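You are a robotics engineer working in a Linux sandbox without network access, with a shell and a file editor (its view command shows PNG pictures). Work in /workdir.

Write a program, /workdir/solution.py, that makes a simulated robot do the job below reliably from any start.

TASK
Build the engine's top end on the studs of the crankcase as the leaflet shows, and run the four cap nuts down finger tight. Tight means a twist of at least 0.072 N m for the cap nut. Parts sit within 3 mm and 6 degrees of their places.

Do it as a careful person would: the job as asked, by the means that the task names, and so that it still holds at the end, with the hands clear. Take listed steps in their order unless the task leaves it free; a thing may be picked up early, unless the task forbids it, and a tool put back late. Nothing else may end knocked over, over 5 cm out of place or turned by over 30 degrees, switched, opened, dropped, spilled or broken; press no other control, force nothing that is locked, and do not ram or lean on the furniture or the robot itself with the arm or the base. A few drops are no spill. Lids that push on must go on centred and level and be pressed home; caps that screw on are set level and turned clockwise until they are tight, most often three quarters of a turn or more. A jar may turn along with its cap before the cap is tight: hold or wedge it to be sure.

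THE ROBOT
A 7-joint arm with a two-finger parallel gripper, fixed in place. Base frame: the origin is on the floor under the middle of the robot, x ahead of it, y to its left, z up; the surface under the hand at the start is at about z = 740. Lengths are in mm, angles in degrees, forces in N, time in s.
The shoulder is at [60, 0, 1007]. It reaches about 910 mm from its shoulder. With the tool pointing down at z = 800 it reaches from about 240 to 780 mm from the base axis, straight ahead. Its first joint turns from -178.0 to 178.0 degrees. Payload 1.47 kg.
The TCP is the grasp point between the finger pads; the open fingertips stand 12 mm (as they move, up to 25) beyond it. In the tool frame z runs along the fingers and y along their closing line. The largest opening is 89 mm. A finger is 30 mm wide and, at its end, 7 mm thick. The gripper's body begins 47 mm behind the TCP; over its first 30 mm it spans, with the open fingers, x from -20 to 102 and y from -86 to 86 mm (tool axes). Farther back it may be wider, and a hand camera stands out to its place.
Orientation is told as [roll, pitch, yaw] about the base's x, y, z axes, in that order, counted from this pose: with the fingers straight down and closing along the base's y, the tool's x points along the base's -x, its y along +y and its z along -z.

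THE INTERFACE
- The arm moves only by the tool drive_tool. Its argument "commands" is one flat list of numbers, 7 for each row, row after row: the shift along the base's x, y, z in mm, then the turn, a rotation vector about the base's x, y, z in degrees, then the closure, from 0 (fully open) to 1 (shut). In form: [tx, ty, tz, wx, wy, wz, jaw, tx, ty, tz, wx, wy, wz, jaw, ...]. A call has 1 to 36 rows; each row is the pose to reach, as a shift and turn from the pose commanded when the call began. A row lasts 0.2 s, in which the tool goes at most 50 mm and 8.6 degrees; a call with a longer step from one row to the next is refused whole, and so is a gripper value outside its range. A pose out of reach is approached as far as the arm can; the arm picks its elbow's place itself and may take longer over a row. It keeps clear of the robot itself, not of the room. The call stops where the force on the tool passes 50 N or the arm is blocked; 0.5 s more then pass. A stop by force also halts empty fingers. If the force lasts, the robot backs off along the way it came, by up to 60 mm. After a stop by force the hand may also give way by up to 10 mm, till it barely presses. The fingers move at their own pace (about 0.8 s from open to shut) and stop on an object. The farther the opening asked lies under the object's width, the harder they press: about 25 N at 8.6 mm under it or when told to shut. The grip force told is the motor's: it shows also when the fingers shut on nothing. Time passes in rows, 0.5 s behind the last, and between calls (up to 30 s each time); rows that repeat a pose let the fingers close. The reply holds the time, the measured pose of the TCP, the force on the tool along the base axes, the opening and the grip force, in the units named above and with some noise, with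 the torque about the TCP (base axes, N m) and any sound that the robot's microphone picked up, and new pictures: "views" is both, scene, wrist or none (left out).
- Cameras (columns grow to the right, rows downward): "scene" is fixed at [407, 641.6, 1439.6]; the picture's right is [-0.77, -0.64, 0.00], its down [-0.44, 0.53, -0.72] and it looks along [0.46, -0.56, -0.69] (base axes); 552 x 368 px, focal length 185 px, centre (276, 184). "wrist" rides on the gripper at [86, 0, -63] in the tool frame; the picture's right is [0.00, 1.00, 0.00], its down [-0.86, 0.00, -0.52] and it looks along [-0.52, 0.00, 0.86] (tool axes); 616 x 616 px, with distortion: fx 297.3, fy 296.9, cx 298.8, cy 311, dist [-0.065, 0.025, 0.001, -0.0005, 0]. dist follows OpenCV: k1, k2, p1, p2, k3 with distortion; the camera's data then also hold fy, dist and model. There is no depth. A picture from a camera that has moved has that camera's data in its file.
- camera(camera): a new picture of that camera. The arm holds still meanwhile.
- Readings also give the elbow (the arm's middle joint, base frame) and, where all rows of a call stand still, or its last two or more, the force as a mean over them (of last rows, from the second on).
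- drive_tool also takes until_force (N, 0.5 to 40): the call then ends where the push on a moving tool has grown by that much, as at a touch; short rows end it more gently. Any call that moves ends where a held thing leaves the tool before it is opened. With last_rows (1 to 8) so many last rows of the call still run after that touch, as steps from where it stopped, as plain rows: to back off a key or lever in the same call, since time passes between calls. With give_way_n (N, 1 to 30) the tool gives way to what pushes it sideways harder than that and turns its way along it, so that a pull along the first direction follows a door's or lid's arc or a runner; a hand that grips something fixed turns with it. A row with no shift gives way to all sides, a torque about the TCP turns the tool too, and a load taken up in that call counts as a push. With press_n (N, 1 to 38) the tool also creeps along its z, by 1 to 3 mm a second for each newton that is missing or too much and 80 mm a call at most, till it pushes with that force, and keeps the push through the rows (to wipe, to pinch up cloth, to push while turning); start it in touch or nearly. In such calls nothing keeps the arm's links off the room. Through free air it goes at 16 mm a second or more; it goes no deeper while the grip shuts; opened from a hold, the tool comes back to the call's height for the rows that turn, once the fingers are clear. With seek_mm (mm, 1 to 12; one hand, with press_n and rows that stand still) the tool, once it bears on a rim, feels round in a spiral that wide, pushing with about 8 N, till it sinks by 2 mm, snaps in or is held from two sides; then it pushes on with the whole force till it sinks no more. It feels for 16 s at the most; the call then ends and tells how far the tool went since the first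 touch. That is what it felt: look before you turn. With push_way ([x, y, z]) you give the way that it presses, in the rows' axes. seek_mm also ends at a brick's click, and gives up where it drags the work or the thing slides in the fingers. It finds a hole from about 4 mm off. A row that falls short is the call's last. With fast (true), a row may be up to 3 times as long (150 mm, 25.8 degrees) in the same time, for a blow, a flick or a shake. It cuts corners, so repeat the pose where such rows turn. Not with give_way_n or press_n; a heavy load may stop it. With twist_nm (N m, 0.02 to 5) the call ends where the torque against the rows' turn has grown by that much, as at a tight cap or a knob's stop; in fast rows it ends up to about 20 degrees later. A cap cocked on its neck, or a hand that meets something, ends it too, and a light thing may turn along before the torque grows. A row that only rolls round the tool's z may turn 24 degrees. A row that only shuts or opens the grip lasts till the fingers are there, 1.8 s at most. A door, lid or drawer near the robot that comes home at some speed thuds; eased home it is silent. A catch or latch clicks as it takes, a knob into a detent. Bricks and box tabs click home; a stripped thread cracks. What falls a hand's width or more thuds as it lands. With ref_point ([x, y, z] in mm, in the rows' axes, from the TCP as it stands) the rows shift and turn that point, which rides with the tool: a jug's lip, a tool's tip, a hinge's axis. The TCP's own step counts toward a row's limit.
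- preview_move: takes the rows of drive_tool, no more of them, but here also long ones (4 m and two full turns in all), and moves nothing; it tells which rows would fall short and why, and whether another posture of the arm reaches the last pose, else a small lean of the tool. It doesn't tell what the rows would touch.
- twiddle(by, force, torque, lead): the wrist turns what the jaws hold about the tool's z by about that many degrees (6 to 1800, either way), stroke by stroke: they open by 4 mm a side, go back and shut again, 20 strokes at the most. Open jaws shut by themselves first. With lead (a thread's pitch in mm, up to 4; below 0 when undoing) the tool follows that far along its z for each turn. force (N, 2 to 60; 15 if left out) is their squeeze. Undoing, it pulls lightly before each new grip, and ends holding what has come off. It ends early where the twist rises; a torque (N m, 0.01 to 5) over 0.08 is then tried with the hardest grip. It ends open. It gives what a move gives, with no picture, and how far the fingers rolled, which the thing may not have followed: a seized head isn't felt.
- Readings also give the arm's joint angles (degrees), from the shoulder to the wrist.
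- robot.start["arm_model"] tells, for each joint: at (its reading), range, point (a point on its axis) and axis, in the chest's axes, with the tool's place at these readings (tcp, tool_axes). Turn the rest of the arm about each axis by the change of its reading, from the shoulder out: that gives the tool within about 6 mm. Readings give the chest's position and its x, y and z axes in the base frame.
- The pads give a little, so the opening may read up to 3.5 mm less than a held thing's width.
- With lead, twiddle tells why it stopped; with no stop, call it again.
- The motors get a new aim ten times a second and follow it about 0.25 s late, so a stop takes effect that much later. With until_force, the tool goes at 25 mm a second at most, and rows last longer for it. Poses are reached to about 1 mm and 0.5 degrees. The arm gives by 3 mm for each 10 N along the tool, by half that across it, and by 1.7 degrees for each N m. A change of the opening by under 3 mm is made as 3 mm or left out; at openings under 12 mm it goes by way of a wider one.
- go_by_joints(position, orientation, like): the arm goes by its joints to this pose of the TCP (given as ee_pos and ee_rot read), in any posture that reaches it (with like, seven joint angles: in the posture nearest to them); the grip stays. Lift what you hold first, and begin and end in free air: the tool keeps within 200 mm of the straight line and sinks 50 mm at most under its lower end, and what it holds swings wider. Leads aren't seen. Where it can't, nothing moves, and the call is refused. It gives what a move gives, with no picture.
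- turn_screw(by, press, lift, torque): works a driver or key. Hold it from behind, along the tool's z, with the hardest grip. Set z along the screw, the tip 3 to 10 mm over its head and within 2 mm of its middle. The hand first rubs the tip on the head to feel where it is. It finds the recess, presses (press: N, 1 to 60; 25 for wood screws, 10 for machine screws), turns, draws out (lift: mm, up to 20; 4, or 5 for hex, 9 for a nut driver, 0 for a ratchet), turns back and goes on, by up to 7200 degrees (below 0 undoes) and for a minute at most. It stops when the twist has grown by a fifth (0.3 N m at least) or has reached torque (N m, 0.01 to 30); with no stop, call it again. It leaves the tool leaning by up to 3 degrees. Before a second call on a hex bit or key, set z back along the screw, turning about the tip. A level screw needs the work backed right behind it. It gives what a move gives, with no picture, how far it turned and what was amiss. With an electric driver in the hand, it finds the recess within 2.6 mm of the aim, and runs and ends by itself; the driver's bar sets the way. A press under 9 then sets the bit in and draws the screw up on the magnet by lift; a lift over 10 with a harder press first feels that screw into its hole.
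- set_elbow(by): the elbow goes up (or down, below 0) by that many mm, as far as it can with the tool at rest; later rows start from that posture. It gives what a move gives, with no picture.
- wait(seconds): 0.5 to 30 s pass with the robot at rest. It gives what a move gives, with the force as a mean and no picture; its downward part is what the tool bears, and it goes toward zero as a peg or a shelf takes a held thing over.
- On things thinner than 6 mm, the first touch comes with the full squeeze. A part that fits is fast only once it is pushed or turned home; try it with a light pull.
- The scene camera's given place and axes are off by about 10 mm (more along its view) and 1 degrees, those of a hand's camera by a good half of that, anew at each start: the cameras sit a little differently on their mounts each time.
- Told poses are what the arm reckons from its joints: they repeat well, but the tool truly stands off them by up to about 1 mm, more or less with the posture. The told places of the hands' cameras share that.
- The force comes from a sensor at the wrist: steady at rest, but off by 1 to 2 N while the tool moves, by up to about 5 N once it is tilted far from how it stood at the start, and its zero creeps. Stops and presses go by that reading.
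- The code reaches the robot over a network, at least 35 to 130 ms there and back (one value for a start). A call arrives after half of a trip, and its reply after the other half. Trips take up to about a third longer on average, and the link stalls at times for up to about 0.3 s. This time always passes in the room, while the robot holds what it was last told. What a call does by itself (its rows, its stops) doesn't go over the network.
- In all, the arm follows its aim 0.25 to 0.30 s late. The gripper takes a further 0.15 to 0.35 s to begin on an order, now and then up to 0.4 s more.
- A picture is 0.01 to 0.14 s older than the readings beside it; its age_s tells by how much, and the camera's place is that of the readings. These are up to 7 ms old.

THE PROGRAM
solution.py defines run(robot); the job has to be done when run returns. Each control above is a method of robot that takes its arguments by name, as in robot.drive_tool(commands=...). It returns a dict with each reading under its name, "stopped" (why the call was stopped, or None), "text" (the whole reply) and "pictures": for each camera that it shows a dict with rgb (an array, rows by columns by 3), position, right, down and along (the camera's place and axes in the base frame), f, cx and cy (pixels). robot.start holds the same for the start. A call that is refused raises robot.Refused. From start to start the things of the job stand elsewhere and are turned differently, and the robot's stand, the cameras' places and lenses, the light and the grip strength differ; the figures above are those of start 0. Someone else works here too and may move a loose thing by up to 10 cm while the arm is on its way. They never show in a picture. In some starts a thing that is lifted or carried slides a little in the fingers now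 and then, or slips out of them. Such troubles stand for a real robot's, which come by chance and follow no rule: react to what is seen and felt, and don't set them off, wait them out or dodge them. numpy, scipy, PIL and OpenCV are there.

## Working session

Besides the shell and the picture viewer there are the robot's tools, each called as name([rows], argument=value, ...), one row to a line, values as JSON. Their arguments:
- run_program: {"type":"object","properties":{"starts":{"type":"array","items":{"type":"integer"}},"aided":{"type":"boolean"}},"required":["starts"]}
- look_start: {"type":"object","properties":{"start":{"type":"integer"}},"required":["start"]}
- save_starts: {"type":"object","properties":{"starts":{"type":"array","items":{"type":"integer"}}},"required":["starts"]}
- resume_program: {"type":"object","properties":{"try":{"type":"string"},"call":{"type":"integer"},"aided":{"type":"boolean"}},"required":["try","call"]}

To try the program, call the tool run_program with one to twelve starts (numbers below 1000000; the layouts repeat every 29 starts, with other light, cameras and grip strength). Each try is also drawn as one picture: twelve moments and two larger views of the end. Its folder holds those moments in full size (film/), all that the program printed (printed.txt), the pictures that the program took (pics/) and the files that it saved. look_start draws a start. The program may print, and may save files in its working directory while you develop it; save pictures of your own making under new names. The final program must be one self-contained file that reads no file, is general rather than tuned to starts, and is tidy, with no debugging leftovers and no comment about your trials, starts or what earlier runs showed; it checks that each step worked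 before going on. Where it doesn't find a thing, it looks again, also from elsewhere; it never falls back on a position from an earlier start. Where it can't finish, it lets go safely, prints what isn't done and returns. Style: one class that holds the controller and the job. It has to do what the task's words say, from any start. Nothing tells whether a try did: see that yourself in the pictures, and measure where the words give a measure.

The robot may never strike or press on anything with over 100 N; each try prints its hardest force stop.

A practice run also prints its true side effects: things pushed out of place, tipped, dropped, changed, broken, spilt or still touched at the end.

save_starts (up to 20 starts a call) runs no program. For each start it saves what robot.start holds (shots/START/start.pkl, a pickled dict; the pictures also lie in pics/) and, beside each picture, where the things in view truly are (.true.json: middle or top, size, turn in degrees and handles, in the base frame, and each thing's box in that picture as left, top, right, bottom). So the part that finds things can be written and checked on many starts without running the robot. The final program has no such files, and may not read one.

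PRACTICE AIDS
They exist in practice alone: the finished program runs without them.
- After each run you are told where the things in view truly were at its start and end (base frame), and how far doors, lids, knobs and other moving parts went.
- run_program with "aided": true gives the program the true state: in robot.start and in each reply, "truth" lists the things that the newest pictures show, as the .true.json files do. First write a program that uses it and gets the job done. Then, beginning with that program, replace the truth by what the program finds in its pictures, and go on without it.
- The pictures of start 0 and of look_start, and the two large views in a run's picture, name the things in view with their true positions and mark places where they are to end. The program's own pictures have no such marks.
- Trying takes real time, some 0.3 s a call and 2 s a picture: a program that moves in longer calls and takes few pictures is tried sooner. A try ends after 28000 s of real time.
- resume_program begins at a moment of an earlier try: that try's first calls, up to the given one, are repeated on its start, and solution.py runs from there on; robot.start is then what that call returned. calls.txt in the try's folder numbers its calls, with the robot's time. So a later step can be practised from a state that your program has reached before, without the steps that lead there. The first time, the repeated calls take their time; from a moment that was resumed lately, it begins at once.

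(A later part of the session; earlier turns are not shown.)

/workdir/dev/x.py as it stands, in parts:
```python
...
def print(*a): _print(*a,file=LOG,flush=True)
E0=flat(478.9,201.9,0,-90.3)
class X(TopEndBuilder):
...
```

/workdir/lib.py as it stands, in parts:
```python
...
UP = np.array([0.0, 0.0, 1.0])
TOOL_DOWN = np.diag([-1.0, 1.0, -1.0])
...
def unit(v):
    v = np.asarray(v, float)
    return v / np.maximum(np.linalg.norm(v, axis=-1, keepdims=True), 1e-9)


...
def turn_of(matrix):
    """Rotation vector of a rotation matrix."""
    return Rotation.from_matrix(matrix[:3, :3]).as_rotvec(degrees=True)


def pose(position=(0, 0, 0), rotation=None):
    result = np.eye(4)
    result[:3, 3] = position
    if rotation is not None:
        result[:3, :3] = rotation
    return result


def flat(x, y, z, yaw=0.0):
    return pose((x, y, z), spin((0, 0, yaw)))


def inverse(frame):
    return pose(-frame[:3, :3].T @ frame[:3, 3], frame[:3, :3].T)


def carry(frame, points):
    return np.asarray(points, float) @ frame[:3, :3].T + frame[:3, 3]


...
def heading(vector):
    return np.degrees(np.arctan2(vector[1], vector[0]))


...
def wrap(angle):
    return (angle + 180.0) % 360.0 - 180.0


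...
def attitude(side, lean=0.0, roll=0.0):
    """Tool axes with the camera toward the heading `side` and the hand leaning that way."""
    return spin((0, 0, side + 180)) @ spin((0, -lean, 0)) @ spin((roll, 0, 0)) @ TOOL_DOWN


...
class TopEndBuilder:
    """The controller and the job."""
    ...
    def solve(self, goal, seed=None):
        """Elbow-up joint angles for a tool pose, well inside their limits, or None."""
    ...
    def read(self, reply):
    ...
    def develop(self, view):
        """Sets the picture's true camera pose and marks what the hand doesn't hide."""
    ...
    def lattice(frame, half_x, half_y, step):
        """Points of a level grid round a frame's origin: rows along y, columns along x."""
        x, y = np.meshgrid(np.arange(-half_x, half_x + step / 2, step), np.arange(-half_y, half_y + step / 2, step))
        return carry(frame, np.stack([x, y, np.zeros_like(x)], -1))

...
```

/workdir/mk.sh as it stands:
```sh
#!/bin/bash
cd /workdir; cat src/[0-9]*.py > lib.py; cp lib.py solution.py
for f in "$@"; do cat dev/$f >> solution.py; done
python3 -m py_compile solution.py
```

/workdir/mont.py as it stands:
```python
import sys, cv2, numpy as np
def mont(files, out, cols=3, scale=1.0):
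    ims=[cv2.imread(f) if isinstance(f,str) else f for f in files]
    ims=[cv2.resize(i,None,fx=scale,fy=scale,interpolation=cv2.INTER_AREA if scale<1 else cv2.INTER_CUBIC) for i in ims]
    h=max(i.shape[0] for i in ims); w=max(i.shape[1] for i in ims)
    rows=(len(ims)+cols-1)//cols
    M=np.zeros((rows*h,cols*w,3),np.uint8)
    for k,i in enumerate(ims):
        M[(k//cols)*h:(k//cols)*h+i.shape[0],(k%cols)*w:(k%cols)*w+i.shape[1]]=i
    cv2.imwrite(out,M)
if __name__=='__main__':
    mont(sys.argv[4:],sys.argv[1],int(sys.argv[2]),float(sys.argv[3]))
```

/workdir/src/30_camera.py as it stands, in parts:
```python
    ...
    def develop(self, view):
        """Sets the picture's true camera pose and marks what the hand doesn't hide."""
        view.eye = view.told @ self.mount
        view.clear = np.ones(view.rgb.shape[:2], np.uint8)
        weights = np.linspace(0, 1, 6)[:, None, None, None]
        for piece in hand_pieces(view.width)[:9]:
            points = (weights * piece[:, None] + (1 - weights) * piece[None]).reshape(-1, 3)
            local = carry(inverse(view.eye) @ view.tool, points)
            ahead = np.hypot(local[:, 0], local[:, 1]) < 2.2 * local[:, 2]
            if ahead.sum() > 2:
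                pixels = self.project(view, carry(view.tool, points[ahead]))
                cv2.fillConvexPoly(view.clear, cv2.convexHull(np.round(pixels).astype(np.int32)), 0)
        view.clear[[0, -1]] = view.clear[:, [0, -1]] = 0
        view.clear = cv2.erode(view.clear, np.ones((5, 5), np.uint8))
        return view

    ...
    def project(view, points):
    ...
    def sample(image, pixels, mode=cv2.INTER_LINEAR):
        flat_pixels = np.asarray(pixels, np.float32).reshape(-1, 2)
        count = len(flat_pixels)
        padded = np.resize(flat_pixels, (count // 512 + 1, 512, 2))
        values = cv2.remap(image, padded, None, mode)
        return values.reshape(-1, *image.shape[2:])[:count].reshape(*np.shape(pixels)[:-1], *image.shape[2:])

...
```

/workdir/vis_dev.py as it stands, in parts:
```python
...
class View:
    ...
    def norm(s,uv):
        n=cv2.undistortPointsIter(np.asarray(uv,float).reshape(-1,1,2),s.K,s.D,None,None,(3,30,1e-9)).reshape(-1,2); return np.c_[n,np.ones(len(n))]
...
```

resume_program(try="012_start0", call=24, aided=true)

```text
start 0: the program ran to its end; ended at 90 s after 41 calls; force stops 0; side effects: none; picture: runs/013_start0/film.png
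truly, at the start (base frame, mm): new cylinder barrel middle [326.0, -33.0, 778.0], turned -77.0 degrees; new cylinder head middle [500.0, -31.0, 766.0], turned -102.0 degrees; finned cam cover middle [627.0, -59.0, 752.0], turned -102.0 degrees; base gasket middle [302.0, 451.0, 753.0], turned -91.0 degrees; fire ring gasket middle [414.0, 450.0, 753.0], turned -91.0 degrees; cover gasket middle [526.0, 448.0, 753.0], turned -91.0 degrees; hollow dowel middle [635.0, 160.0, 748.0], turned -62.0 degrees; hollow dowel middle [591.0, 335.0, 748.0], turned -40.0 degrees; hollow dowel middle [613.0, 268.0, 748.0], turned 28.0 degrees; hollow dowel middle [267.0, 281.0, 748.0], turned 21.0 degrees; new camshaft middle [493.0, 78.0, 755.0], turned -14.0 degrees; cap nut middle [609.0, 471.0, 748.0], turned 132.0 degrees; cap nut middle [591.0, 211.0, 748.0], turned 117.0 degrees; cap nut middle [586.0, 77.0, 748.0], turned 155.0 degrees; spark plug box middle [365.0, -225.0, 750.0], turned -6.0 degrees; piston ring box middle [480.0, -225.0, 748.0], turned -86.0 degrees
truly, at the end (base frame, mm): new cylinder barrel middle [326.0, -33.0, 778.0], turned -77.0 degrees; new cylinder head middle [500.0, -31.0, 766.0], turned -102.0 degrees; finned cam cover middle [627.0, -59.0, 752.0], turned -102.0 degrees; base gasket middle [302.0, 451.0, 753.0], turned -91.0 degrees; fire ring gasket middle [414.0, 450.0, 753.0], turned -91.0 degrees; cover gasket middle [526.0, 448.0, 753.0], turned -91.0 degrees; hollow dowel middle [635.0, 160.0, 748.0], turned -62.0 degrees; hollow dowel middle [453.0, 228.0, 840.0], turned -34.0 degrees; hollow dowel middle [613.0, 268.0, 748.0], turned 28.0 degrees; new camshaft middle [493.0, 78.0, 755.0], turned -14.0 degrees; cap nut middle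 [470.0, 316.0, 748.0], turned -78.0 degrees; dowel block middle [330.0, 207.0, 749.0], turned -90.0 degrees; gasket rest middle [414.0, 449.0, 746.0], turned -91.0 degrees
```

```bash
cd /workdir && d=$(ls -d runs/* | tail -1); cat $d/log.txt | sed 's/stop None None None//' | cut -c1-170
```

```text
start t 35.6 tcp [ -37.   -36.  1023.6] F [-0.3 -0.5  0.7] M [0.02, -0.04, 0.0] w 10.0 25.0 stop stopped in row 9: the force on the tool changed by as much as was asked; 
creep t 36.8 tcp [ -37.   -35.9 1023.5] F [-0.1 -0.3  2.4] M [0.06, -0.07, 0.0] w 10.0 24.9 
creep t 37.9 tcp [ -37.1  -35.9 1023.5] F [-0.1 -0.1  2.7] M [0.06, -0.06, 0.01] w 10.0 24.5 
creep t 39.1 tcp [ -37.1  -36.  1023.5] F [ 0.4 -0.6  4.4] M [0.06, -0.09, 0.0] w 10.0 24.2 
creep t 40.2 tcp [ -37.2  -35.9 1023.5] F [ 0.8 -1.   5.9] M [0.081, -0.13, -0.01] w 10.0 25.0 
creep t 41.4 tcp [ -37.3  -35.9 1023.5] F [ 0.7 -0.9  6. ] M [0.061, -0.12, -0.01] w 10.0 25.2 
creep t 42.6 tcp [ -37.4  -35.9 1023.5] F [ 1.2 -1.4  7.6] M [0.091, -0.16, -0.01] w 10.0 24.7 
creep t 43.7 tcp [ -37.4  -36.1 1023.4] F [ 0.5 -0.1  8.5] M [0.141, -0.159, 0.0] w 10.0 24.8 
creep t 44.9 tcp [ -37.4  -36.1 1023.4] F [ 0.5 -0.2  8.5] M [0.151, -0.139, 0.01] w 10.0 24.9 
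creep t 46.0 tcp [ -37.8  -35.9 1023.2] F [ 1.7 -2.  10.6] M [0.101, -0.209, -0.03] w 10.0 24.6 
   hollow dowel [ 41.1 156.3 748. ] yaw -62.0 tilt 0 [740.0, 756.0]
   hollow dowel [ -29.   -27.1 1001. ] yaw -41.0 tilt 1 [993.0, 1010.0]
   hollow dowel [-66.8 133.8 748. ] yaw 28.0 tilt 0 [740.0, 756.0]
   dowel block [  -4.3 -148.9  749. ] yaw -90.0 tilt 0 [740.0, 759.0]
seek t 56.6 tcp [-32.1 -34.  945.5] F [0.6 0.  3.6] M [0.091, -0.14, -0.02] w 10.0 24.5 
chest axes: [[1.0, 0.0, 0.0001], [0.0, 1.0, 0.0], [-0.0001, 0.0, 1.0]]
   hollow dowel [ 41.1 156.3 748. ] yaw -62.0 tilt 0 [740.0, 756.0]
   hollow dowel [-26. -26. 923.] yaw -37.0 tilt 4 [914.0, 931.0]
   hollow dowel [-66.8 133.8 748. ] yaw 28.0 tilt 0 [740.0, 756.0]
   dowel block [  -4.3 -148.9  749. ] yaw -90.0 tilt 0 [740.0, 759.0]
down t 58.5 tcp [-31.7 -34.2 939.1] F [-0.6 -0.4 -0.3] M [0.07, -0.07, -0.01] w 10.0 24.3 stop stopped in row 3: the force on the tool changed by as much as was asked; th
   hollow dowel [ 41.1 156.3 748. ] yaw -62.0 tilt 0 [740.0, 756.0]
   hollow dowel [-26. -26. 917.] yaw -37.0 tilt 4 [908.0, 925.0]
   hollow dowel [-66.8 133.8 748. ] yaw 28.0 tilt 0 [740.0, 756.0]
   dowel block [  -4.3 -148.9  749. ] yaw -90.0 tilt 0 [740.0, 759.0]
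tare t 60.5 tcp [-32.1 -34.  939.3] F [-0.4 -0.4 -0.1] M [0.05, -0.02, 0.01] w 10.0 25.1 
creep t 61.6 tcp [-31.9 -33.9 938.4] F [ 0.1  0.  -0.2] M [-0.0, 0.01, 0.02] w 10.0 25.1 
creep t 62.8 tcp [-31.8 -33.9 937.3] F [-0.   0.   0.2] M [-0.01, -0.01, 0.0] w 10.0 24.6 
creep t 64.0 tcp [-31.9 -33.9 936.5] F [-0.2 -0.3 -0. ] M [0.02, -0.02, 0.0] w 10.0 24.8 
creep t 65.1 tcp [-32.2 -33.8 935.5] F [-0.2 -0.5  0.3] M [0.05, -0.03, 0.01] w 10.0 25.1 
creep t 66.3 tcp [-31.9 -34.2 934.4] F [-0.1 -0.3  0.3] M [0.01, 0.0, 0.0] w 10.0 24.9 
creep t 67.4 tcp [-31.9 -33.8 933.1] F [-0.2 -0.2  0.4] M [0.0, -0.03, -0.01] w 10.0 24.9 
creep t 68.6 tcp [-31.8 -33.9 932.1] F [-0.4 -0.2  0.3] M [0.01, -0.05, -0.02] w 10.0 25.1 
creep t 69.8 tcp [-31.8 -33.9 930.9] F [-0.2 -0.3  0.1] M [0.02, -0.04, 0.0] w 10.0 25.4 
creep t 70.9 tcp [-31.9 -34.  930.1] F [-0.3 -0.1 -0. ] M [0.01, -0.07, -0.02] w 10.0 24.5 
creep t 72.1 tcp [-31.9 -34.  929. ] F [-0.2 -0.3  0. ] M [0.03, -0.02, 0.01] w 10.0 24.9 
creep t 73.2 tcp [-31.9 -34.  929.1] F [-0.2 -0.4 -0. ] M [0.04, -0.02, 0.01] w 10.0 25.2 
creep t 74.4 tcp [-32.1 -34.1 928. ] F [-0.3 -0.4  0.1] M [0.05, -0.04, 0.0] w 10.0 25.0 
creep t 75.5 tcp [-32.  -34.  926.9] F [-0.3 -0.2  0.1] M [0.01, -0.02, -0.01] w 10.0 25.4 
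creep t 76.7 tcp [-31.8 -33.7 925.8] F [-0.1 -0.2  0.2] M [-0.0, 0.01, 0.0] w 10.0 25.1 
creep t 77.9 tcp [-31.9 -33.8 924.7] F [-0.3 -0.2  0.1] M [0.0, -0.03, 0.0] w 10.0 25.3 
creep t 79.0 tcp [-31.9 -34.1 923.6] F [-0.2 -0.1  0.3] M [0.01, -0.03, 0.0] w 10.0 25.5 
creep t 80.2 tcp [-32.  -34.  922.7] F [-0.1 -0.3  0.4] M [0.02, -0.01, 0.01] w 10.0 24.8 
creep t 81.3 tcp [-32.1 -33.9 921.7] F [-0.2 -0.2  0. ] M [0.03, -0.04, 0.0] w 10.0 25.0 
creep t 82.5 tcp [-31.8 -33.9 920.5] F [-0.1 -0.   0.2] M [-0.03, 0.03, 0.01] w 10.0 24.6 
creep t 83.7 tcp [-32.  -33.9 919.4] F [0.1 0.3 0.2] M [-0.04, 0.02, 0.01] w 10.0 25.4 
   hollow dowel [-26. -26. 897.] yaw -37.0 tilt 4 [888.0, 905.0]
   hollow dowel [-66.8 133.8 748. ] yaw 28.0 tilt 0 [740.0, 756.0]
   dowel block [  -4.3 -148.9  749. ] yaw -90.0 tilt 0 [740.0, 759.0]
open t 86.8 tcp [-32.  -33.9 919.4] F [0.3 0.1 0.1] M [-0.04, 0.04, 0.02] w 18.0 0.0 
   hollow dowel [-26. -26. 840.] yaw -34.0 tilt 3 [831.0, 848.0]
   hollow dowel [-66.8 133.8 748. ] yaw 28.0 tilt 0 [740.0, 756.0]
   dowel block [  -4.3 -148.9  749. ] yaw -90.0 tilt 0 [740.0, 759.0]
   hollow dowel [ 41.1 156.3 748. ] yaw -62.0 tilt 0 [740.0, 756.0]
   hollow dowel [-26. -26. 840.] yaw -34.0 tilt 3 [831.0, 848.0]
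   hollow dowel [-66.8 133.8 748. ] yaw 28.0 tilt 0 [740.0, 756.0]
   dowel block [  -4.3 -148.9  749. ] yaw -90.0 tilt 0 [740.0, 759.0]
```

```bash
cd /workdir && python3 - <<'EOF'
import cv2,numpy as np
d='runs/013_start0/'
ims=[]
for n,(x,y,w) in (('c1',(289,370,60)),('c2',(289,370,60)),('down3',(289,250,130)),('down4',(289,250,130))):
    im=cv2.imread(d+n+'.png'); ims.append(cv2.resize(im[y-w:y+w,x-w:x+w],(600,600),interpolation=cv2.INTER_CUBIC))
cv2.imwrite('v/a.png',np.vstack([np.hstack(ims[:2]),np.hstack(ims[2:])]))
EOF
grep -i dowel runs/006_start0/printed.txt | cut -c1-200 | tail -12
```

```text
[{'name': 'new cylinder barrel', 'centre': [326.0, -33.0, 778.0], 'size': [110.0, 92.0, 76.0], 'yaw': -77.0, 'tilt': 0, 'foot_top_z': [740.0, 816.0]}, {'name': 'new cylinder head', 'centre': [500.0, -
```

View /workdir/v/a.png

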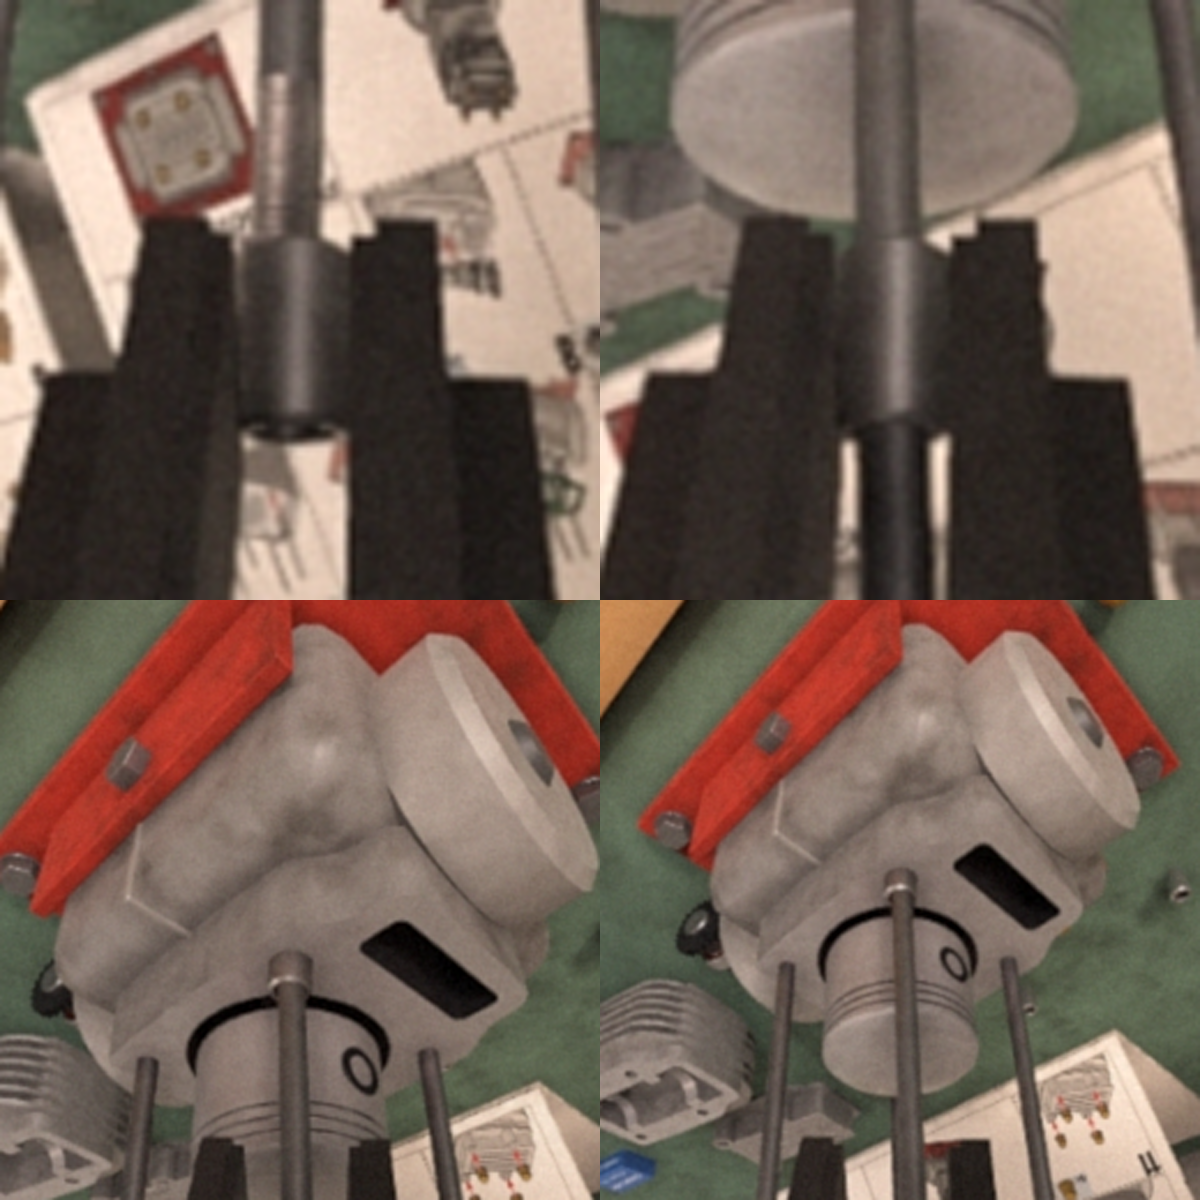

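```bash
cd /workdir && cat > off.py <<'EOF'
import pickle,glob,sys,time,importlib
from lib import *
import lib
np.set_printoptions(precision=2,suppress=True,linewidth=200)
from mont import mont
def load(n):
    f=sorted(glob.glob('/workdir/runs/*_start%d/survey.pk'%n))[-1]
    D=pickle.load(open(f,'rb'))
    class R: start=D['start']; Refused=RuntimeError
    b=TopEndBuilder(R); b.mount=D['mount']; b.told_axes=D['told_axes']; b.V=D['V']; b.TR=D['TR']; b.E=D['E']; b.m0=D['m0']
    for v in b.V: b.develop(v)
    return b
def have(): return sorted({int(f.split('start')[1].split('/')[0]) for f in glob.glob('/workdir/runs/*/survey.pk')})
def save(name,rgb): cv2.imwrite('/workdir/v/'+name+'.png',np.ascontiguousarray(rgb[:,:,::-1]))
def tile(ims,cols):
    ims=list(ims)
    h=max(i.shape[0] for i in ims); w=max(i.shape[1] for i in ims)
    ims=[np.pad(i,((0,h-i.shape[0]),(0,w-i.shape[1]),(0,0))) for i in ims]
    while len(ims)%cols: ims.append(np.zeros_like(ims[0]))
    return np.vstack([np.hstack(ims[k:k+cols]) for k in range(0,len(ims),cols)])
EOF
python3 - <<'EOF'
from off import *
b=load(0); print(have()); D=inverse(b.m0)@b.mount; print(D[:3,3],turn_of(D),b.E[:3,3])
save('a',tile([v.rgb for v in b.V if v.tag=='stud'],2))
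EOF
```

```text
[0, 1, 2, 3, 4, 5, 6, 7, 8, 10, 12, 14, 16, 17, 18, 19]
[ 4.   -1.05 -5.86] [-0.63  0.   -0.68] [481.74 195.01 740.  ]
```

View /workdir/v/a.png

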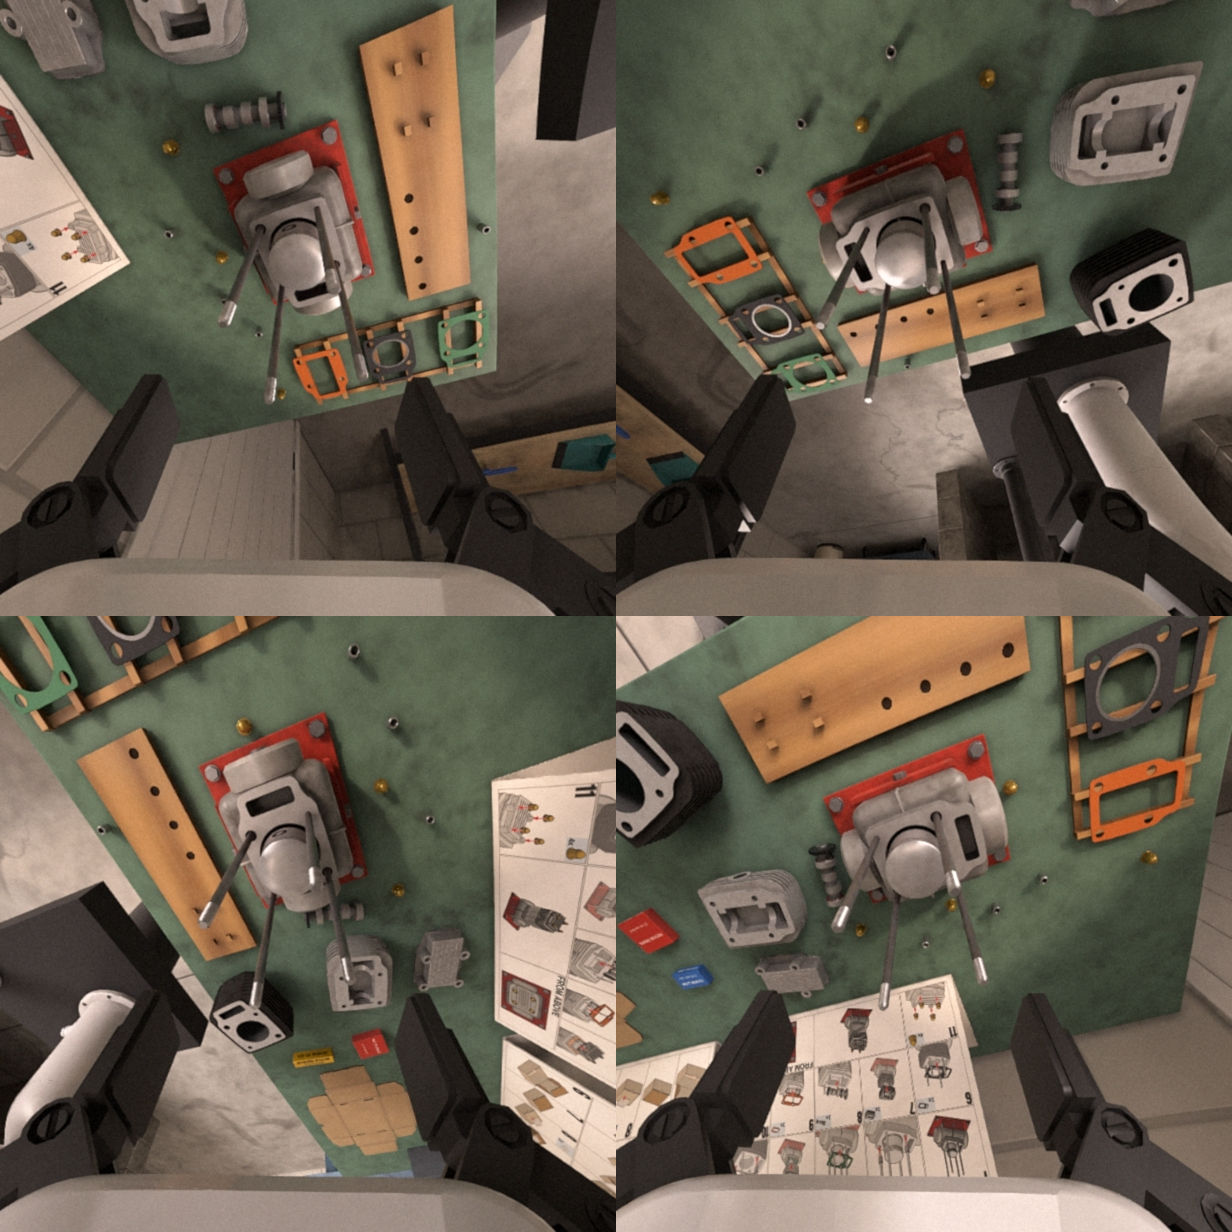

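```bash
cd /workdir && cat > src/40_edges.py <<'EOF'

    # ------------------------------------------------------------------ fitting outlines to pictures

    def nearest_edges(self, view, points, tangents, reach):
        """For each outline point: the edge's pixel across the outline, its normal and its weight."""
        pixels = self.project(view, points)
        along = unit(self.project(view, points + 0.5 * tangents) - pixels)
        normals = along[:, ::-1] * (1, -1)
        offsets = np.arange(-reach - 1, reach + 1.1, 0.5)
        probes = pixels[:, None] + offsets[:, None] * normals[:, None]
        profile = sum(self.sample(view.soft, probes + side * along[:, None]) for side in (-1, 0, 1)) / 3
        slope = np.linalg.norm(profile[:, 2:] - profile[:, :-2], axis=-1)
        before, here, after = slope[:, :-2], slope[:, 1:-1], slope[:, 2:]
        peaks = np.where((here >= before) & (here > after), here, 0)
        best = np.argmax(peaks * np.exp(-(offsets[2:-2] / reach) ** 2), 1)
        before, here, after, peak = (a[np.arange(len(best)), best] for a in (before, here, after, peaks))
        found = offsets[2:-2][best] + 0.25 * (after - before) / np.maximum(2 * here - before - after, 1e-6) * (peak > 0)
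        visible = self.sample(view.clear, probes[:, [0, -1]], cv2.INTER_NEAREST).all(1)
        weights = visible * peak ** 2 / (peak ** 2 + 0.15 ** 2)
        return pixels + found[:, None] * normals, normals, weights, visible

    def fit(self, views, outline, values, slack, reaches=(8, 5, 3, 2, 2)):
        """Adjusts the values until outline(values, view) lies on the pictures' edges.

        `slack` tells how far each value may be off. Returns the values, the share
        of the visible outline that lies on an edge, and the values' uncertainty.
        """
        first, slack = np.array(values, float), np.array(slack, float)
        values, share, doubt = first.copy(), 0.0, slack
        for reach in reaches:
            rows, misses, weights, shown = [], [], [], 0
            for view in views:
                points, tangents = outline(values, view)
                targets, normals, weight, visible = self.nearest_edges(view, points, tangents, reach)
                pixels = self.project(view, points)
                rows.append(np.stack([np.sum((self.project(view, outline(values + step, view)[0]) - pixels) * normals, 1)
                                      for step in 0.01 * np.diag(slack)], 1) / 0.01)
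                misses.append(np.sum((targets - pixels) * normals, 1))
                weights.append(weight)
                shown += visible.sum()
            rows, misses, weights = np.vstack(rows), np.concatenate(misses), np.concatenate(weights)
            change = np.zeros(len(values))
            for scale in np.array([1, 0.6, 0.4, 0.25, 0.25, 0.25]) * reach:
                trust = weights / (1 + ((misses - rows @ change) / scale) ** 2) ** 2
                normal = rows.T @ (rows * trust[:, None]) + np.eye(len(values))
                change = np.linalg.solve(normal, rows.T @ (trust * misses) + (first - values) / slack)
            values = values + change * slack
            share = np.sum(weights * (np.abs(misses - rows @ change) < 1)) / max(shown, 20)
            doubt = np.sqrt(np.diag(np.linalg.inv(normal))) * slack
        return values, share, doubt

    @staticmethod
    def flanks(view, centres, axis, radius):
        """The two outlines of a cylinder through the centres, as the camera sees them."""
        toward = view.eye[:3, 3] - centres
        toward = toward - np.outer(toward @ axis, axis)
        sine = np.minimum(radius / np.linalg.norm(toward, axis=1), 0.9)[:, None]
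        toward, radius = unit(toward), np.reshape(radius, (-1, 1))
        across = np.cross(axis, toward) * np.sqrt(1 - sine ** 2)
        points = np.vstack([centres + radius * (sine * toward + side * across) for side in (-1, 1)])
        return points, np.tile(axis, (len(points), 1))
EOF
python3 - <<'EOF'
import re
s=open('/workdir/src/30_camera.py').read()
s=s.replace("        view.eye = view.told @ self.mount\n","        view.eye = view.told @ self.mount\n        view.soft = cv2.GaussianBlur(np.sqrt(view.rgb.astype(np.float32) + 4), (0, 0), 0.7)\n")
open('/workdir/src/30_camera.py','w').write(s)
EOF
./mk.sh; cat > t1.py <<'EOF'
from off import *
S=np.array([(1,1),(1,-1),(-1,-1),(-1,1)])
for n in have():
    b=load(n); V=[v for v in b.V if v.tag=='stud']
    def out(p,v):
        F=flat(p[0],p[1],0,p[2]); C=np.array([[s[0]*p[3],s[1]*p[4],z] for s in S for z in np.arange(900,990,3.)])
        return b.flanks(v,carry(F,C),UP,p[5])
    best=None
    for dx in (-8,0,8):
      for dy in (-8,0,8):
        p0=[b.E[0,3]+dx,b.E[1,3]+dy,heading(b.E[:3,0])]
        p,sh,_=b.fit(V,lambda p,v:out(np.r_[p,28,27,3],v),p0,[10,10,5],(14,10,6,4,3))
        if best is None or sh>best[0]: best=(sh,p)
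    p,sh,d=b.fit(V,out,np.r_[best[1],28,27,3],[3,3,3,3,3,1],(3,2,2,2))
    print(n,p,round(sh,2),[b.fit([v],lambda q,v:out(np.r_[q,p[2:]],v),p[:2],[3,3],(2,2))[0]-p[:2] for v in V][:2])
EOF
python3 t1.py
```

```text
0 [479.75 200.53 -90.    27.91  26.96   2.79] 0.79 [array([0.05, 0.13]), array([ 0.13, -0.04])]
1 [ 529.83 -149.65  -89.97   28.02   27.      2.88] 0.84 [array([-0.11, -0.09]), array([0.07, 0.04])]
2 [268.81 480.9  -45.05  27.92  26.95   2.88] 0.86 [array([-0.07,  0.05]), array([0.06, 0.01])]
3 [529.97 150.32 -89.99  28.01  26.97   2.74] 0.76 [array([-0.04,  0.45]), array([-0.09, -0.01])]
4 [530.98  49.95 -89.88  27.93  26.94   2.67] 0.68 [array([-0.6 ,  0.49]), array([-0.17,  0.01])]
5 [479.75 400.26 -89.8   27.97  26.93   2.89] 0.79 [array([-0.2,  0. ]), array([ 0.06, -0.12])]
6 [ 479.77 -349.65  -90.04   27.95   26.89    2.82] 0.8 [array([-0.14, -0.1 ]), array([0.04, 0.02])]
7 [479.92  99.68 -90.04  28.01  26.99   2.88] 0.86 [array([0.06, 0.52]), array([ 0.05, -0.05])]
8 [530.08  49.71 -89.39  27.83  26.87   2.83] 0.7 [array([-0.06,  0.2 ]), array([ 0.03, -0.17])]
10 [409.54 339.87 -44.97  27.94  26.89   2.72] 0.82 [array([0.08, 0.16]), array([0.01, 0.01])]
12 [622.22  56.87 -44.96  28.    26.96   2.87] 0.84 [array([-0.18, -0.17]), array([-0.07,  0.02])]
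14 [480.04 399.92 -89.94  27.97  26.96   2.79] 0.81 [array([-0.02, -0.06]), array([-0.  , -0.05])]
16 [529.73  49.98 -89.99  28.    26.99   2.93] 0.87 [array([-0.03,  0.12]), array([-0.01, -0.02])]
17 [622.49 197.22 -45.01  27.9   26.87   2.67] 0.76 [array([-0.52, -0.05]), array([-0.06, -0.02])]
18 [657.58  92.03 -44.9   27.96  26.93   2.85] 0.82 [array([-0.09,  0.06]), array([-0.02, -0.25])]
19 [268.77 551.62 -44.98  27.98  26.96   2.8 ] 0.85 [array([0.  , 0.02]), array([-0.16, -0.21])]
```

```bash
cd /workdir && cat > t1.py <<'EOF'
from off import *
S=np.array([(1,1),(1,-1),(-1,-1),(-1,1)])
def circ(c,r,n=60):
    a=np.arange(n)*2*np.pi/n; return np.c_[np.cos(a),np.sin(a),0*a]*r+c, np.c_[-np.sin(a),np.cos(a),0*a]
def poly(P,z,step=2,gap=2):
    pts=[];tn=[]
    for a,c in zip(P,np.roll(P,-1,0)):
        d=np.r_[c-a,0]; L=np.linalg.norm(d); 
        for t in np.linspace(.15,.85,10): pts.append(np.r_[a,z]+d*t); tn.append(d/L)
    return np.array(pts),np.array(tn)
for n in have()[:10]:
    b=load(n); V=[v for v in b.V if v.tag=='stud']
    def out(p,v):
        F=flat(p[0],p[1],0,p[2]); C=np.array([[s[0]*28,s[1]*27,z] for s in S for z in np.arange(900,990,3.)])
        return b.flanks(v,carry(F,C),UP,2.9)
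    best=None
    for dx in (-8,0,8):
      for dy in (-8,0,8):
        p,sh,_=b.fit(V,out,[b.E[0,3]+dx,b.E[1,3]+dy,heading(b.E[:3,0])],[10,10,5],(14,10,6,4,3,2))
        if best is None or sh>best[0]: best=(sh,p)
    F=flat(best[1][0],best[1][1],0,best[1][2])
    W=lambda pt:(carry(F,pt[0]),pt[1]@F[:3,:3].T)
    tun,s1,_=b.fit(V,lambda p,v:W(poly(np.array([[p[1],-p[3]],[p[2],-p[3]],[p[2],p[3]],[p[1],p[3]]]),p[0])),[838,-56,-42,20.5],[8,4,4,4],(5,3,2,2))
    pis,s2,_=b.fit(V,lambda p,v:W(circ(np.array([p[2],p[3],p[0]]),p[1])),[884,25,0,0],[10,3,2,2],(6,4,3,2,2))
    def tips(p,v):
        C=carry(F,[[s[0]*28,s[1]*27,p[0]] for s in S]); d=C-v.eye[:3,3]; d[:,2]=0; d=unit(d)
        a=np.radians(np.arange(-30,31,10.)); pts=[];tn=[]
        for c,e in zip(C,d):
            f=np.cross(UP,e)
            for t in a: pts.append(c+2.3*(e*np.cos(t)+f*np.sin(t))); tn.append(-e*np.sin(t)+f*np.cos(t))
        return np.array(pts),np.array(tn)
    tip,s3,_=b.fit(V,tips,[995],[5],(6,4,3,2))
    print(n,'tunnel',tun,round(s1,2),'piston',pis,round(s2,2),'tip',tip,round(s3,2))
EOF
python3 t1.py
```

```text
0 tunnel [840.6  -55.55 -42.53  20.38] 0.89 piston [879.29  24.97  -0.04   0.16] 0.75 tip [993.99] 0.9
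1 tunnel [840.35 -55.66 -42.02  20.61] 0.93 piston [879.02  24.9    0.09   0.05] 0.78 tip [993.96] 0.91
2 tunnel [840.43 -55.64 -42.08  20.61] 0.98 piston [879.49  24.84  -0.05   0.15] 0.72 tip [993.92] 0.97
3 tunnel [839.28 -55.6  -42.49  20.24] 0.88 piston [878.48  25.03  -0.19  -0.1 ] 0.71 tip [993.03] 0.88
4 tunnel [839.79 -54.93 -42.31  19.72] 0.82 piston [878.78  24.81   0.16   0.26] 0.8 tip [993.31] 0.84
5 tunnel [839.91 -55.78 -42.39  20.43] 0.83 piston [878.8   24.95  -0.1    0.06] 0.89 tip [993.14] 0.95
6 tunnel [840.01 -55.71 -42.5   20.33] 0.9 piston [878.89  24.86  -0.18   0.02] 0.87 tip [993.12] 0.83
7 tunnel [840.6  -55.91 -42.28  20.65] 0.97 piston [879.29  24.87  -0.19   0.16] 0.74 tip [994.08] 0.94
8 tunnel [840.45 -55.33 -42.14  20.7 ] 0.84 piston [879.43  24.75  -0.04   0.09] 0.79 tip [993.67] 0.74
10 tunnel [839.68 -55.47 -42.66  20.15] 0.9 piston [878.94  24.97   0.     0.02] 0.77 tip [993.47] 0.9
```

```bash
cd /workdir
sed -i 's/E0=flat(478.9,201.9,0,-90.3)/E0=flat(479.75,200.5,0,-90.)/' dev/x.py
cat > t1.py <<'EOF'
from off import *
import json
for n in range(20):
    T={}
    for g in glob.glob('shots/%d/pics/*.true.json'%n):
        d=json.load(open(g))
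        for t in (d if isinstance(d,list) else d['things']): T[(t['name'],tuple(t['centre']))]=t
    if n in have():
        b=load(n)
        for t in b.TR: T[(t['name'],tuple(t['centre']))]=t
        e='E r=%d az=%d yaw=%d'%(np.hypot(b.E[0,3]-60,b.E[1,3]),heading(b.E[:3,3]-(60,0,0)),heading(b.E[:3,0]))
    else: e='?'
    s=''
    for t in T.values():
        c=np.array(t['centre'])-(60,0,0); r=np.hypot(*c[:2])
        if 'box' in t['name'] or 'rest' in t['name'] or 'block' in t['name'] or 'leaf' in t['name'] or 'mail' in t['name']: continue
        if r>690 or r<200: s+=' | %s r=%d rel=%d'%(t['name'].replace('new ','').replace('cylinder ',''),r,wrap(t['yaw']-heading(c)))
    print(n,e,s)
EOF
python3 t1.py
```

```text
0 E r=464 az=24 yaw=-93  | cap nut r=723 rel=91
1 E r=494 az=-18 yaw=-93  | head r=697 rel=-87
2 E r=522 az=66 yaw=-45  | cover gasket r=728 rel=-124 | cap nut r=797 rel=112
3 E r=491 az=16 yaw=-90  | cover gasket r=692 rel=-125
4 E r=468 az=6 yaw=-90 
5 E r=574 az=43 yaw=-90  | base gasket r=707 rel=-160 | fire ring gasket r=751 rel=-152 | cover gasket r=808 rel=-145 | cap nut r=778 rel=88 | cap nut r=760 rel=-75 | hollow dowel r=711 rel=142
6 E r=547 az=-39 yaw=-90  | barrel r=732 rel=47 | head r=724 rel=154 | finned cam cover r=814 rel=108
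7 E r=432 az=12 yaw=-93 
8 E r=472 az=6 yaw=-90 
9 ?  | cover gasket r=724 rel=-122 | hollow dowel r=803 rel=59
10 E r=493 az=44 yaw=-48  | hollow dowel r=694 rel=-18
11 ? 
12 E r=560 az=6 yaw=-48  | barrel r=724 rel=74 | head r=744 rel=102 | finned cam cover r=797 rel=127
13 ?  | head r=717 rel=-72
14 E r=583 az=44 yaw=-90  | base gasket r=710 rel=-157 | fire ring gasket r=759 rel=-149 | cover gasket r=821 rel=-142 | hollow dowel r=704 rel=-164 | cap nut r=832 rel=142
15 ?  | finned cam cover r=698 rel=99
16 E r=472 az=5 yaw=-87 
17 E r=596 az=19 yaw=-42  | head r=756 rel=121 | finned cam cover r=827 rel=139 | hollow dowel r=707 rel=5
18 E r=608 az=8 yaw=-45  | barrel r=751 rel=-28 | head r=782 rel=2 | finned cam cover r=731 rel=-41
19 E r=591 az=69 yaw=-42  | fire ring gasket r=711 rel=-139 | cover gasket r=789 rel=-132 | hollow dowel r=804 rel=56 | camshaft r=719 rel=-92 | cap nut r=763 rel=-35
```

```bash
cd /workdir && cat >> off.py <<'EOF'
def oldview(b,f):
    D=pickle.load(open(f,'rb')); p=D['pic']
    told=Rotation.from_matrix(np.array([p['right'],p['down'],p['along']]).T).as_matrix()
    tool=pose(D['ee_pos'],Rotation.from_euler('xyz',D['ee_rot'],degrees=True).as_matrix()@TOOL_DOWN)
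    lens=np.array([[p['f'],0,p['cx']],[0,p['fy'],p['cy']],[0,0,1]])
    return b.develop(Record(rgb=np.ascontiguousarray(p['rgb']),lens=lens,dist=np.array(p['dist'],float),told=pose(tool[:3,3],told),tool=tool,width=D['width']))
def rect(b,v,F,hx,hy,step=.2,grid=10):
    P=b.lattice(F,hx,hy,step); im=b.sample(v.rgb,b.project(v,P),cv2.INTER_CUBIC).copy()
    if grid:
        for x in np.arange(-(hx//grid)*grid,hx,grid):
            for y in np.arange(-(hy//grid)*grid,hy,grid): cv2.circle(im,(int(round((x+hx)/step)),int(round((y+hy)/step))),2 if x or y else 4,(0,255,255),-1)
    return im[::-1]
EOF
cat > t1.py <<'EOF'
from off import *
b=load(0)
for z in (760,800,850,900,950,1000,1050,1090,1120,1160):
    r=400
    while True:
        q=b.solve(pose((60+r,0,z),attitude(0)))
        if q is None or q[3]>168: break
        r+=4
    print(z,r,end='; ')
ims=[]
for n,c,yaw,off in (('g1_top',(302,451,753.3),-91,11.5),('g2_top',(414,450,753.6),-91,11.5),('g3_top',(526,448,753.3),-91,11.5),('barrel_top1',(326,-33,816),-77,7.5),('head_top1',(500,-31,792),-102,7.5),('cover_top',(627,-59,765),-102,11.5)):
    v=oldview(b,'runs/005_start0/'+n+'.pkl'); F=flat(*c,yaw)@pose((off,0,0))
    ims.append(rect(b,v,F,70,50,.18))
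save('a',tile(ims,2))
EOF
python3 t1.py
```

```text
760 724; 800 724; 850 720; 900 712; 950 700; 1000 680; 1050 660; 1090 636; 1120 620; 1160 588; 
```

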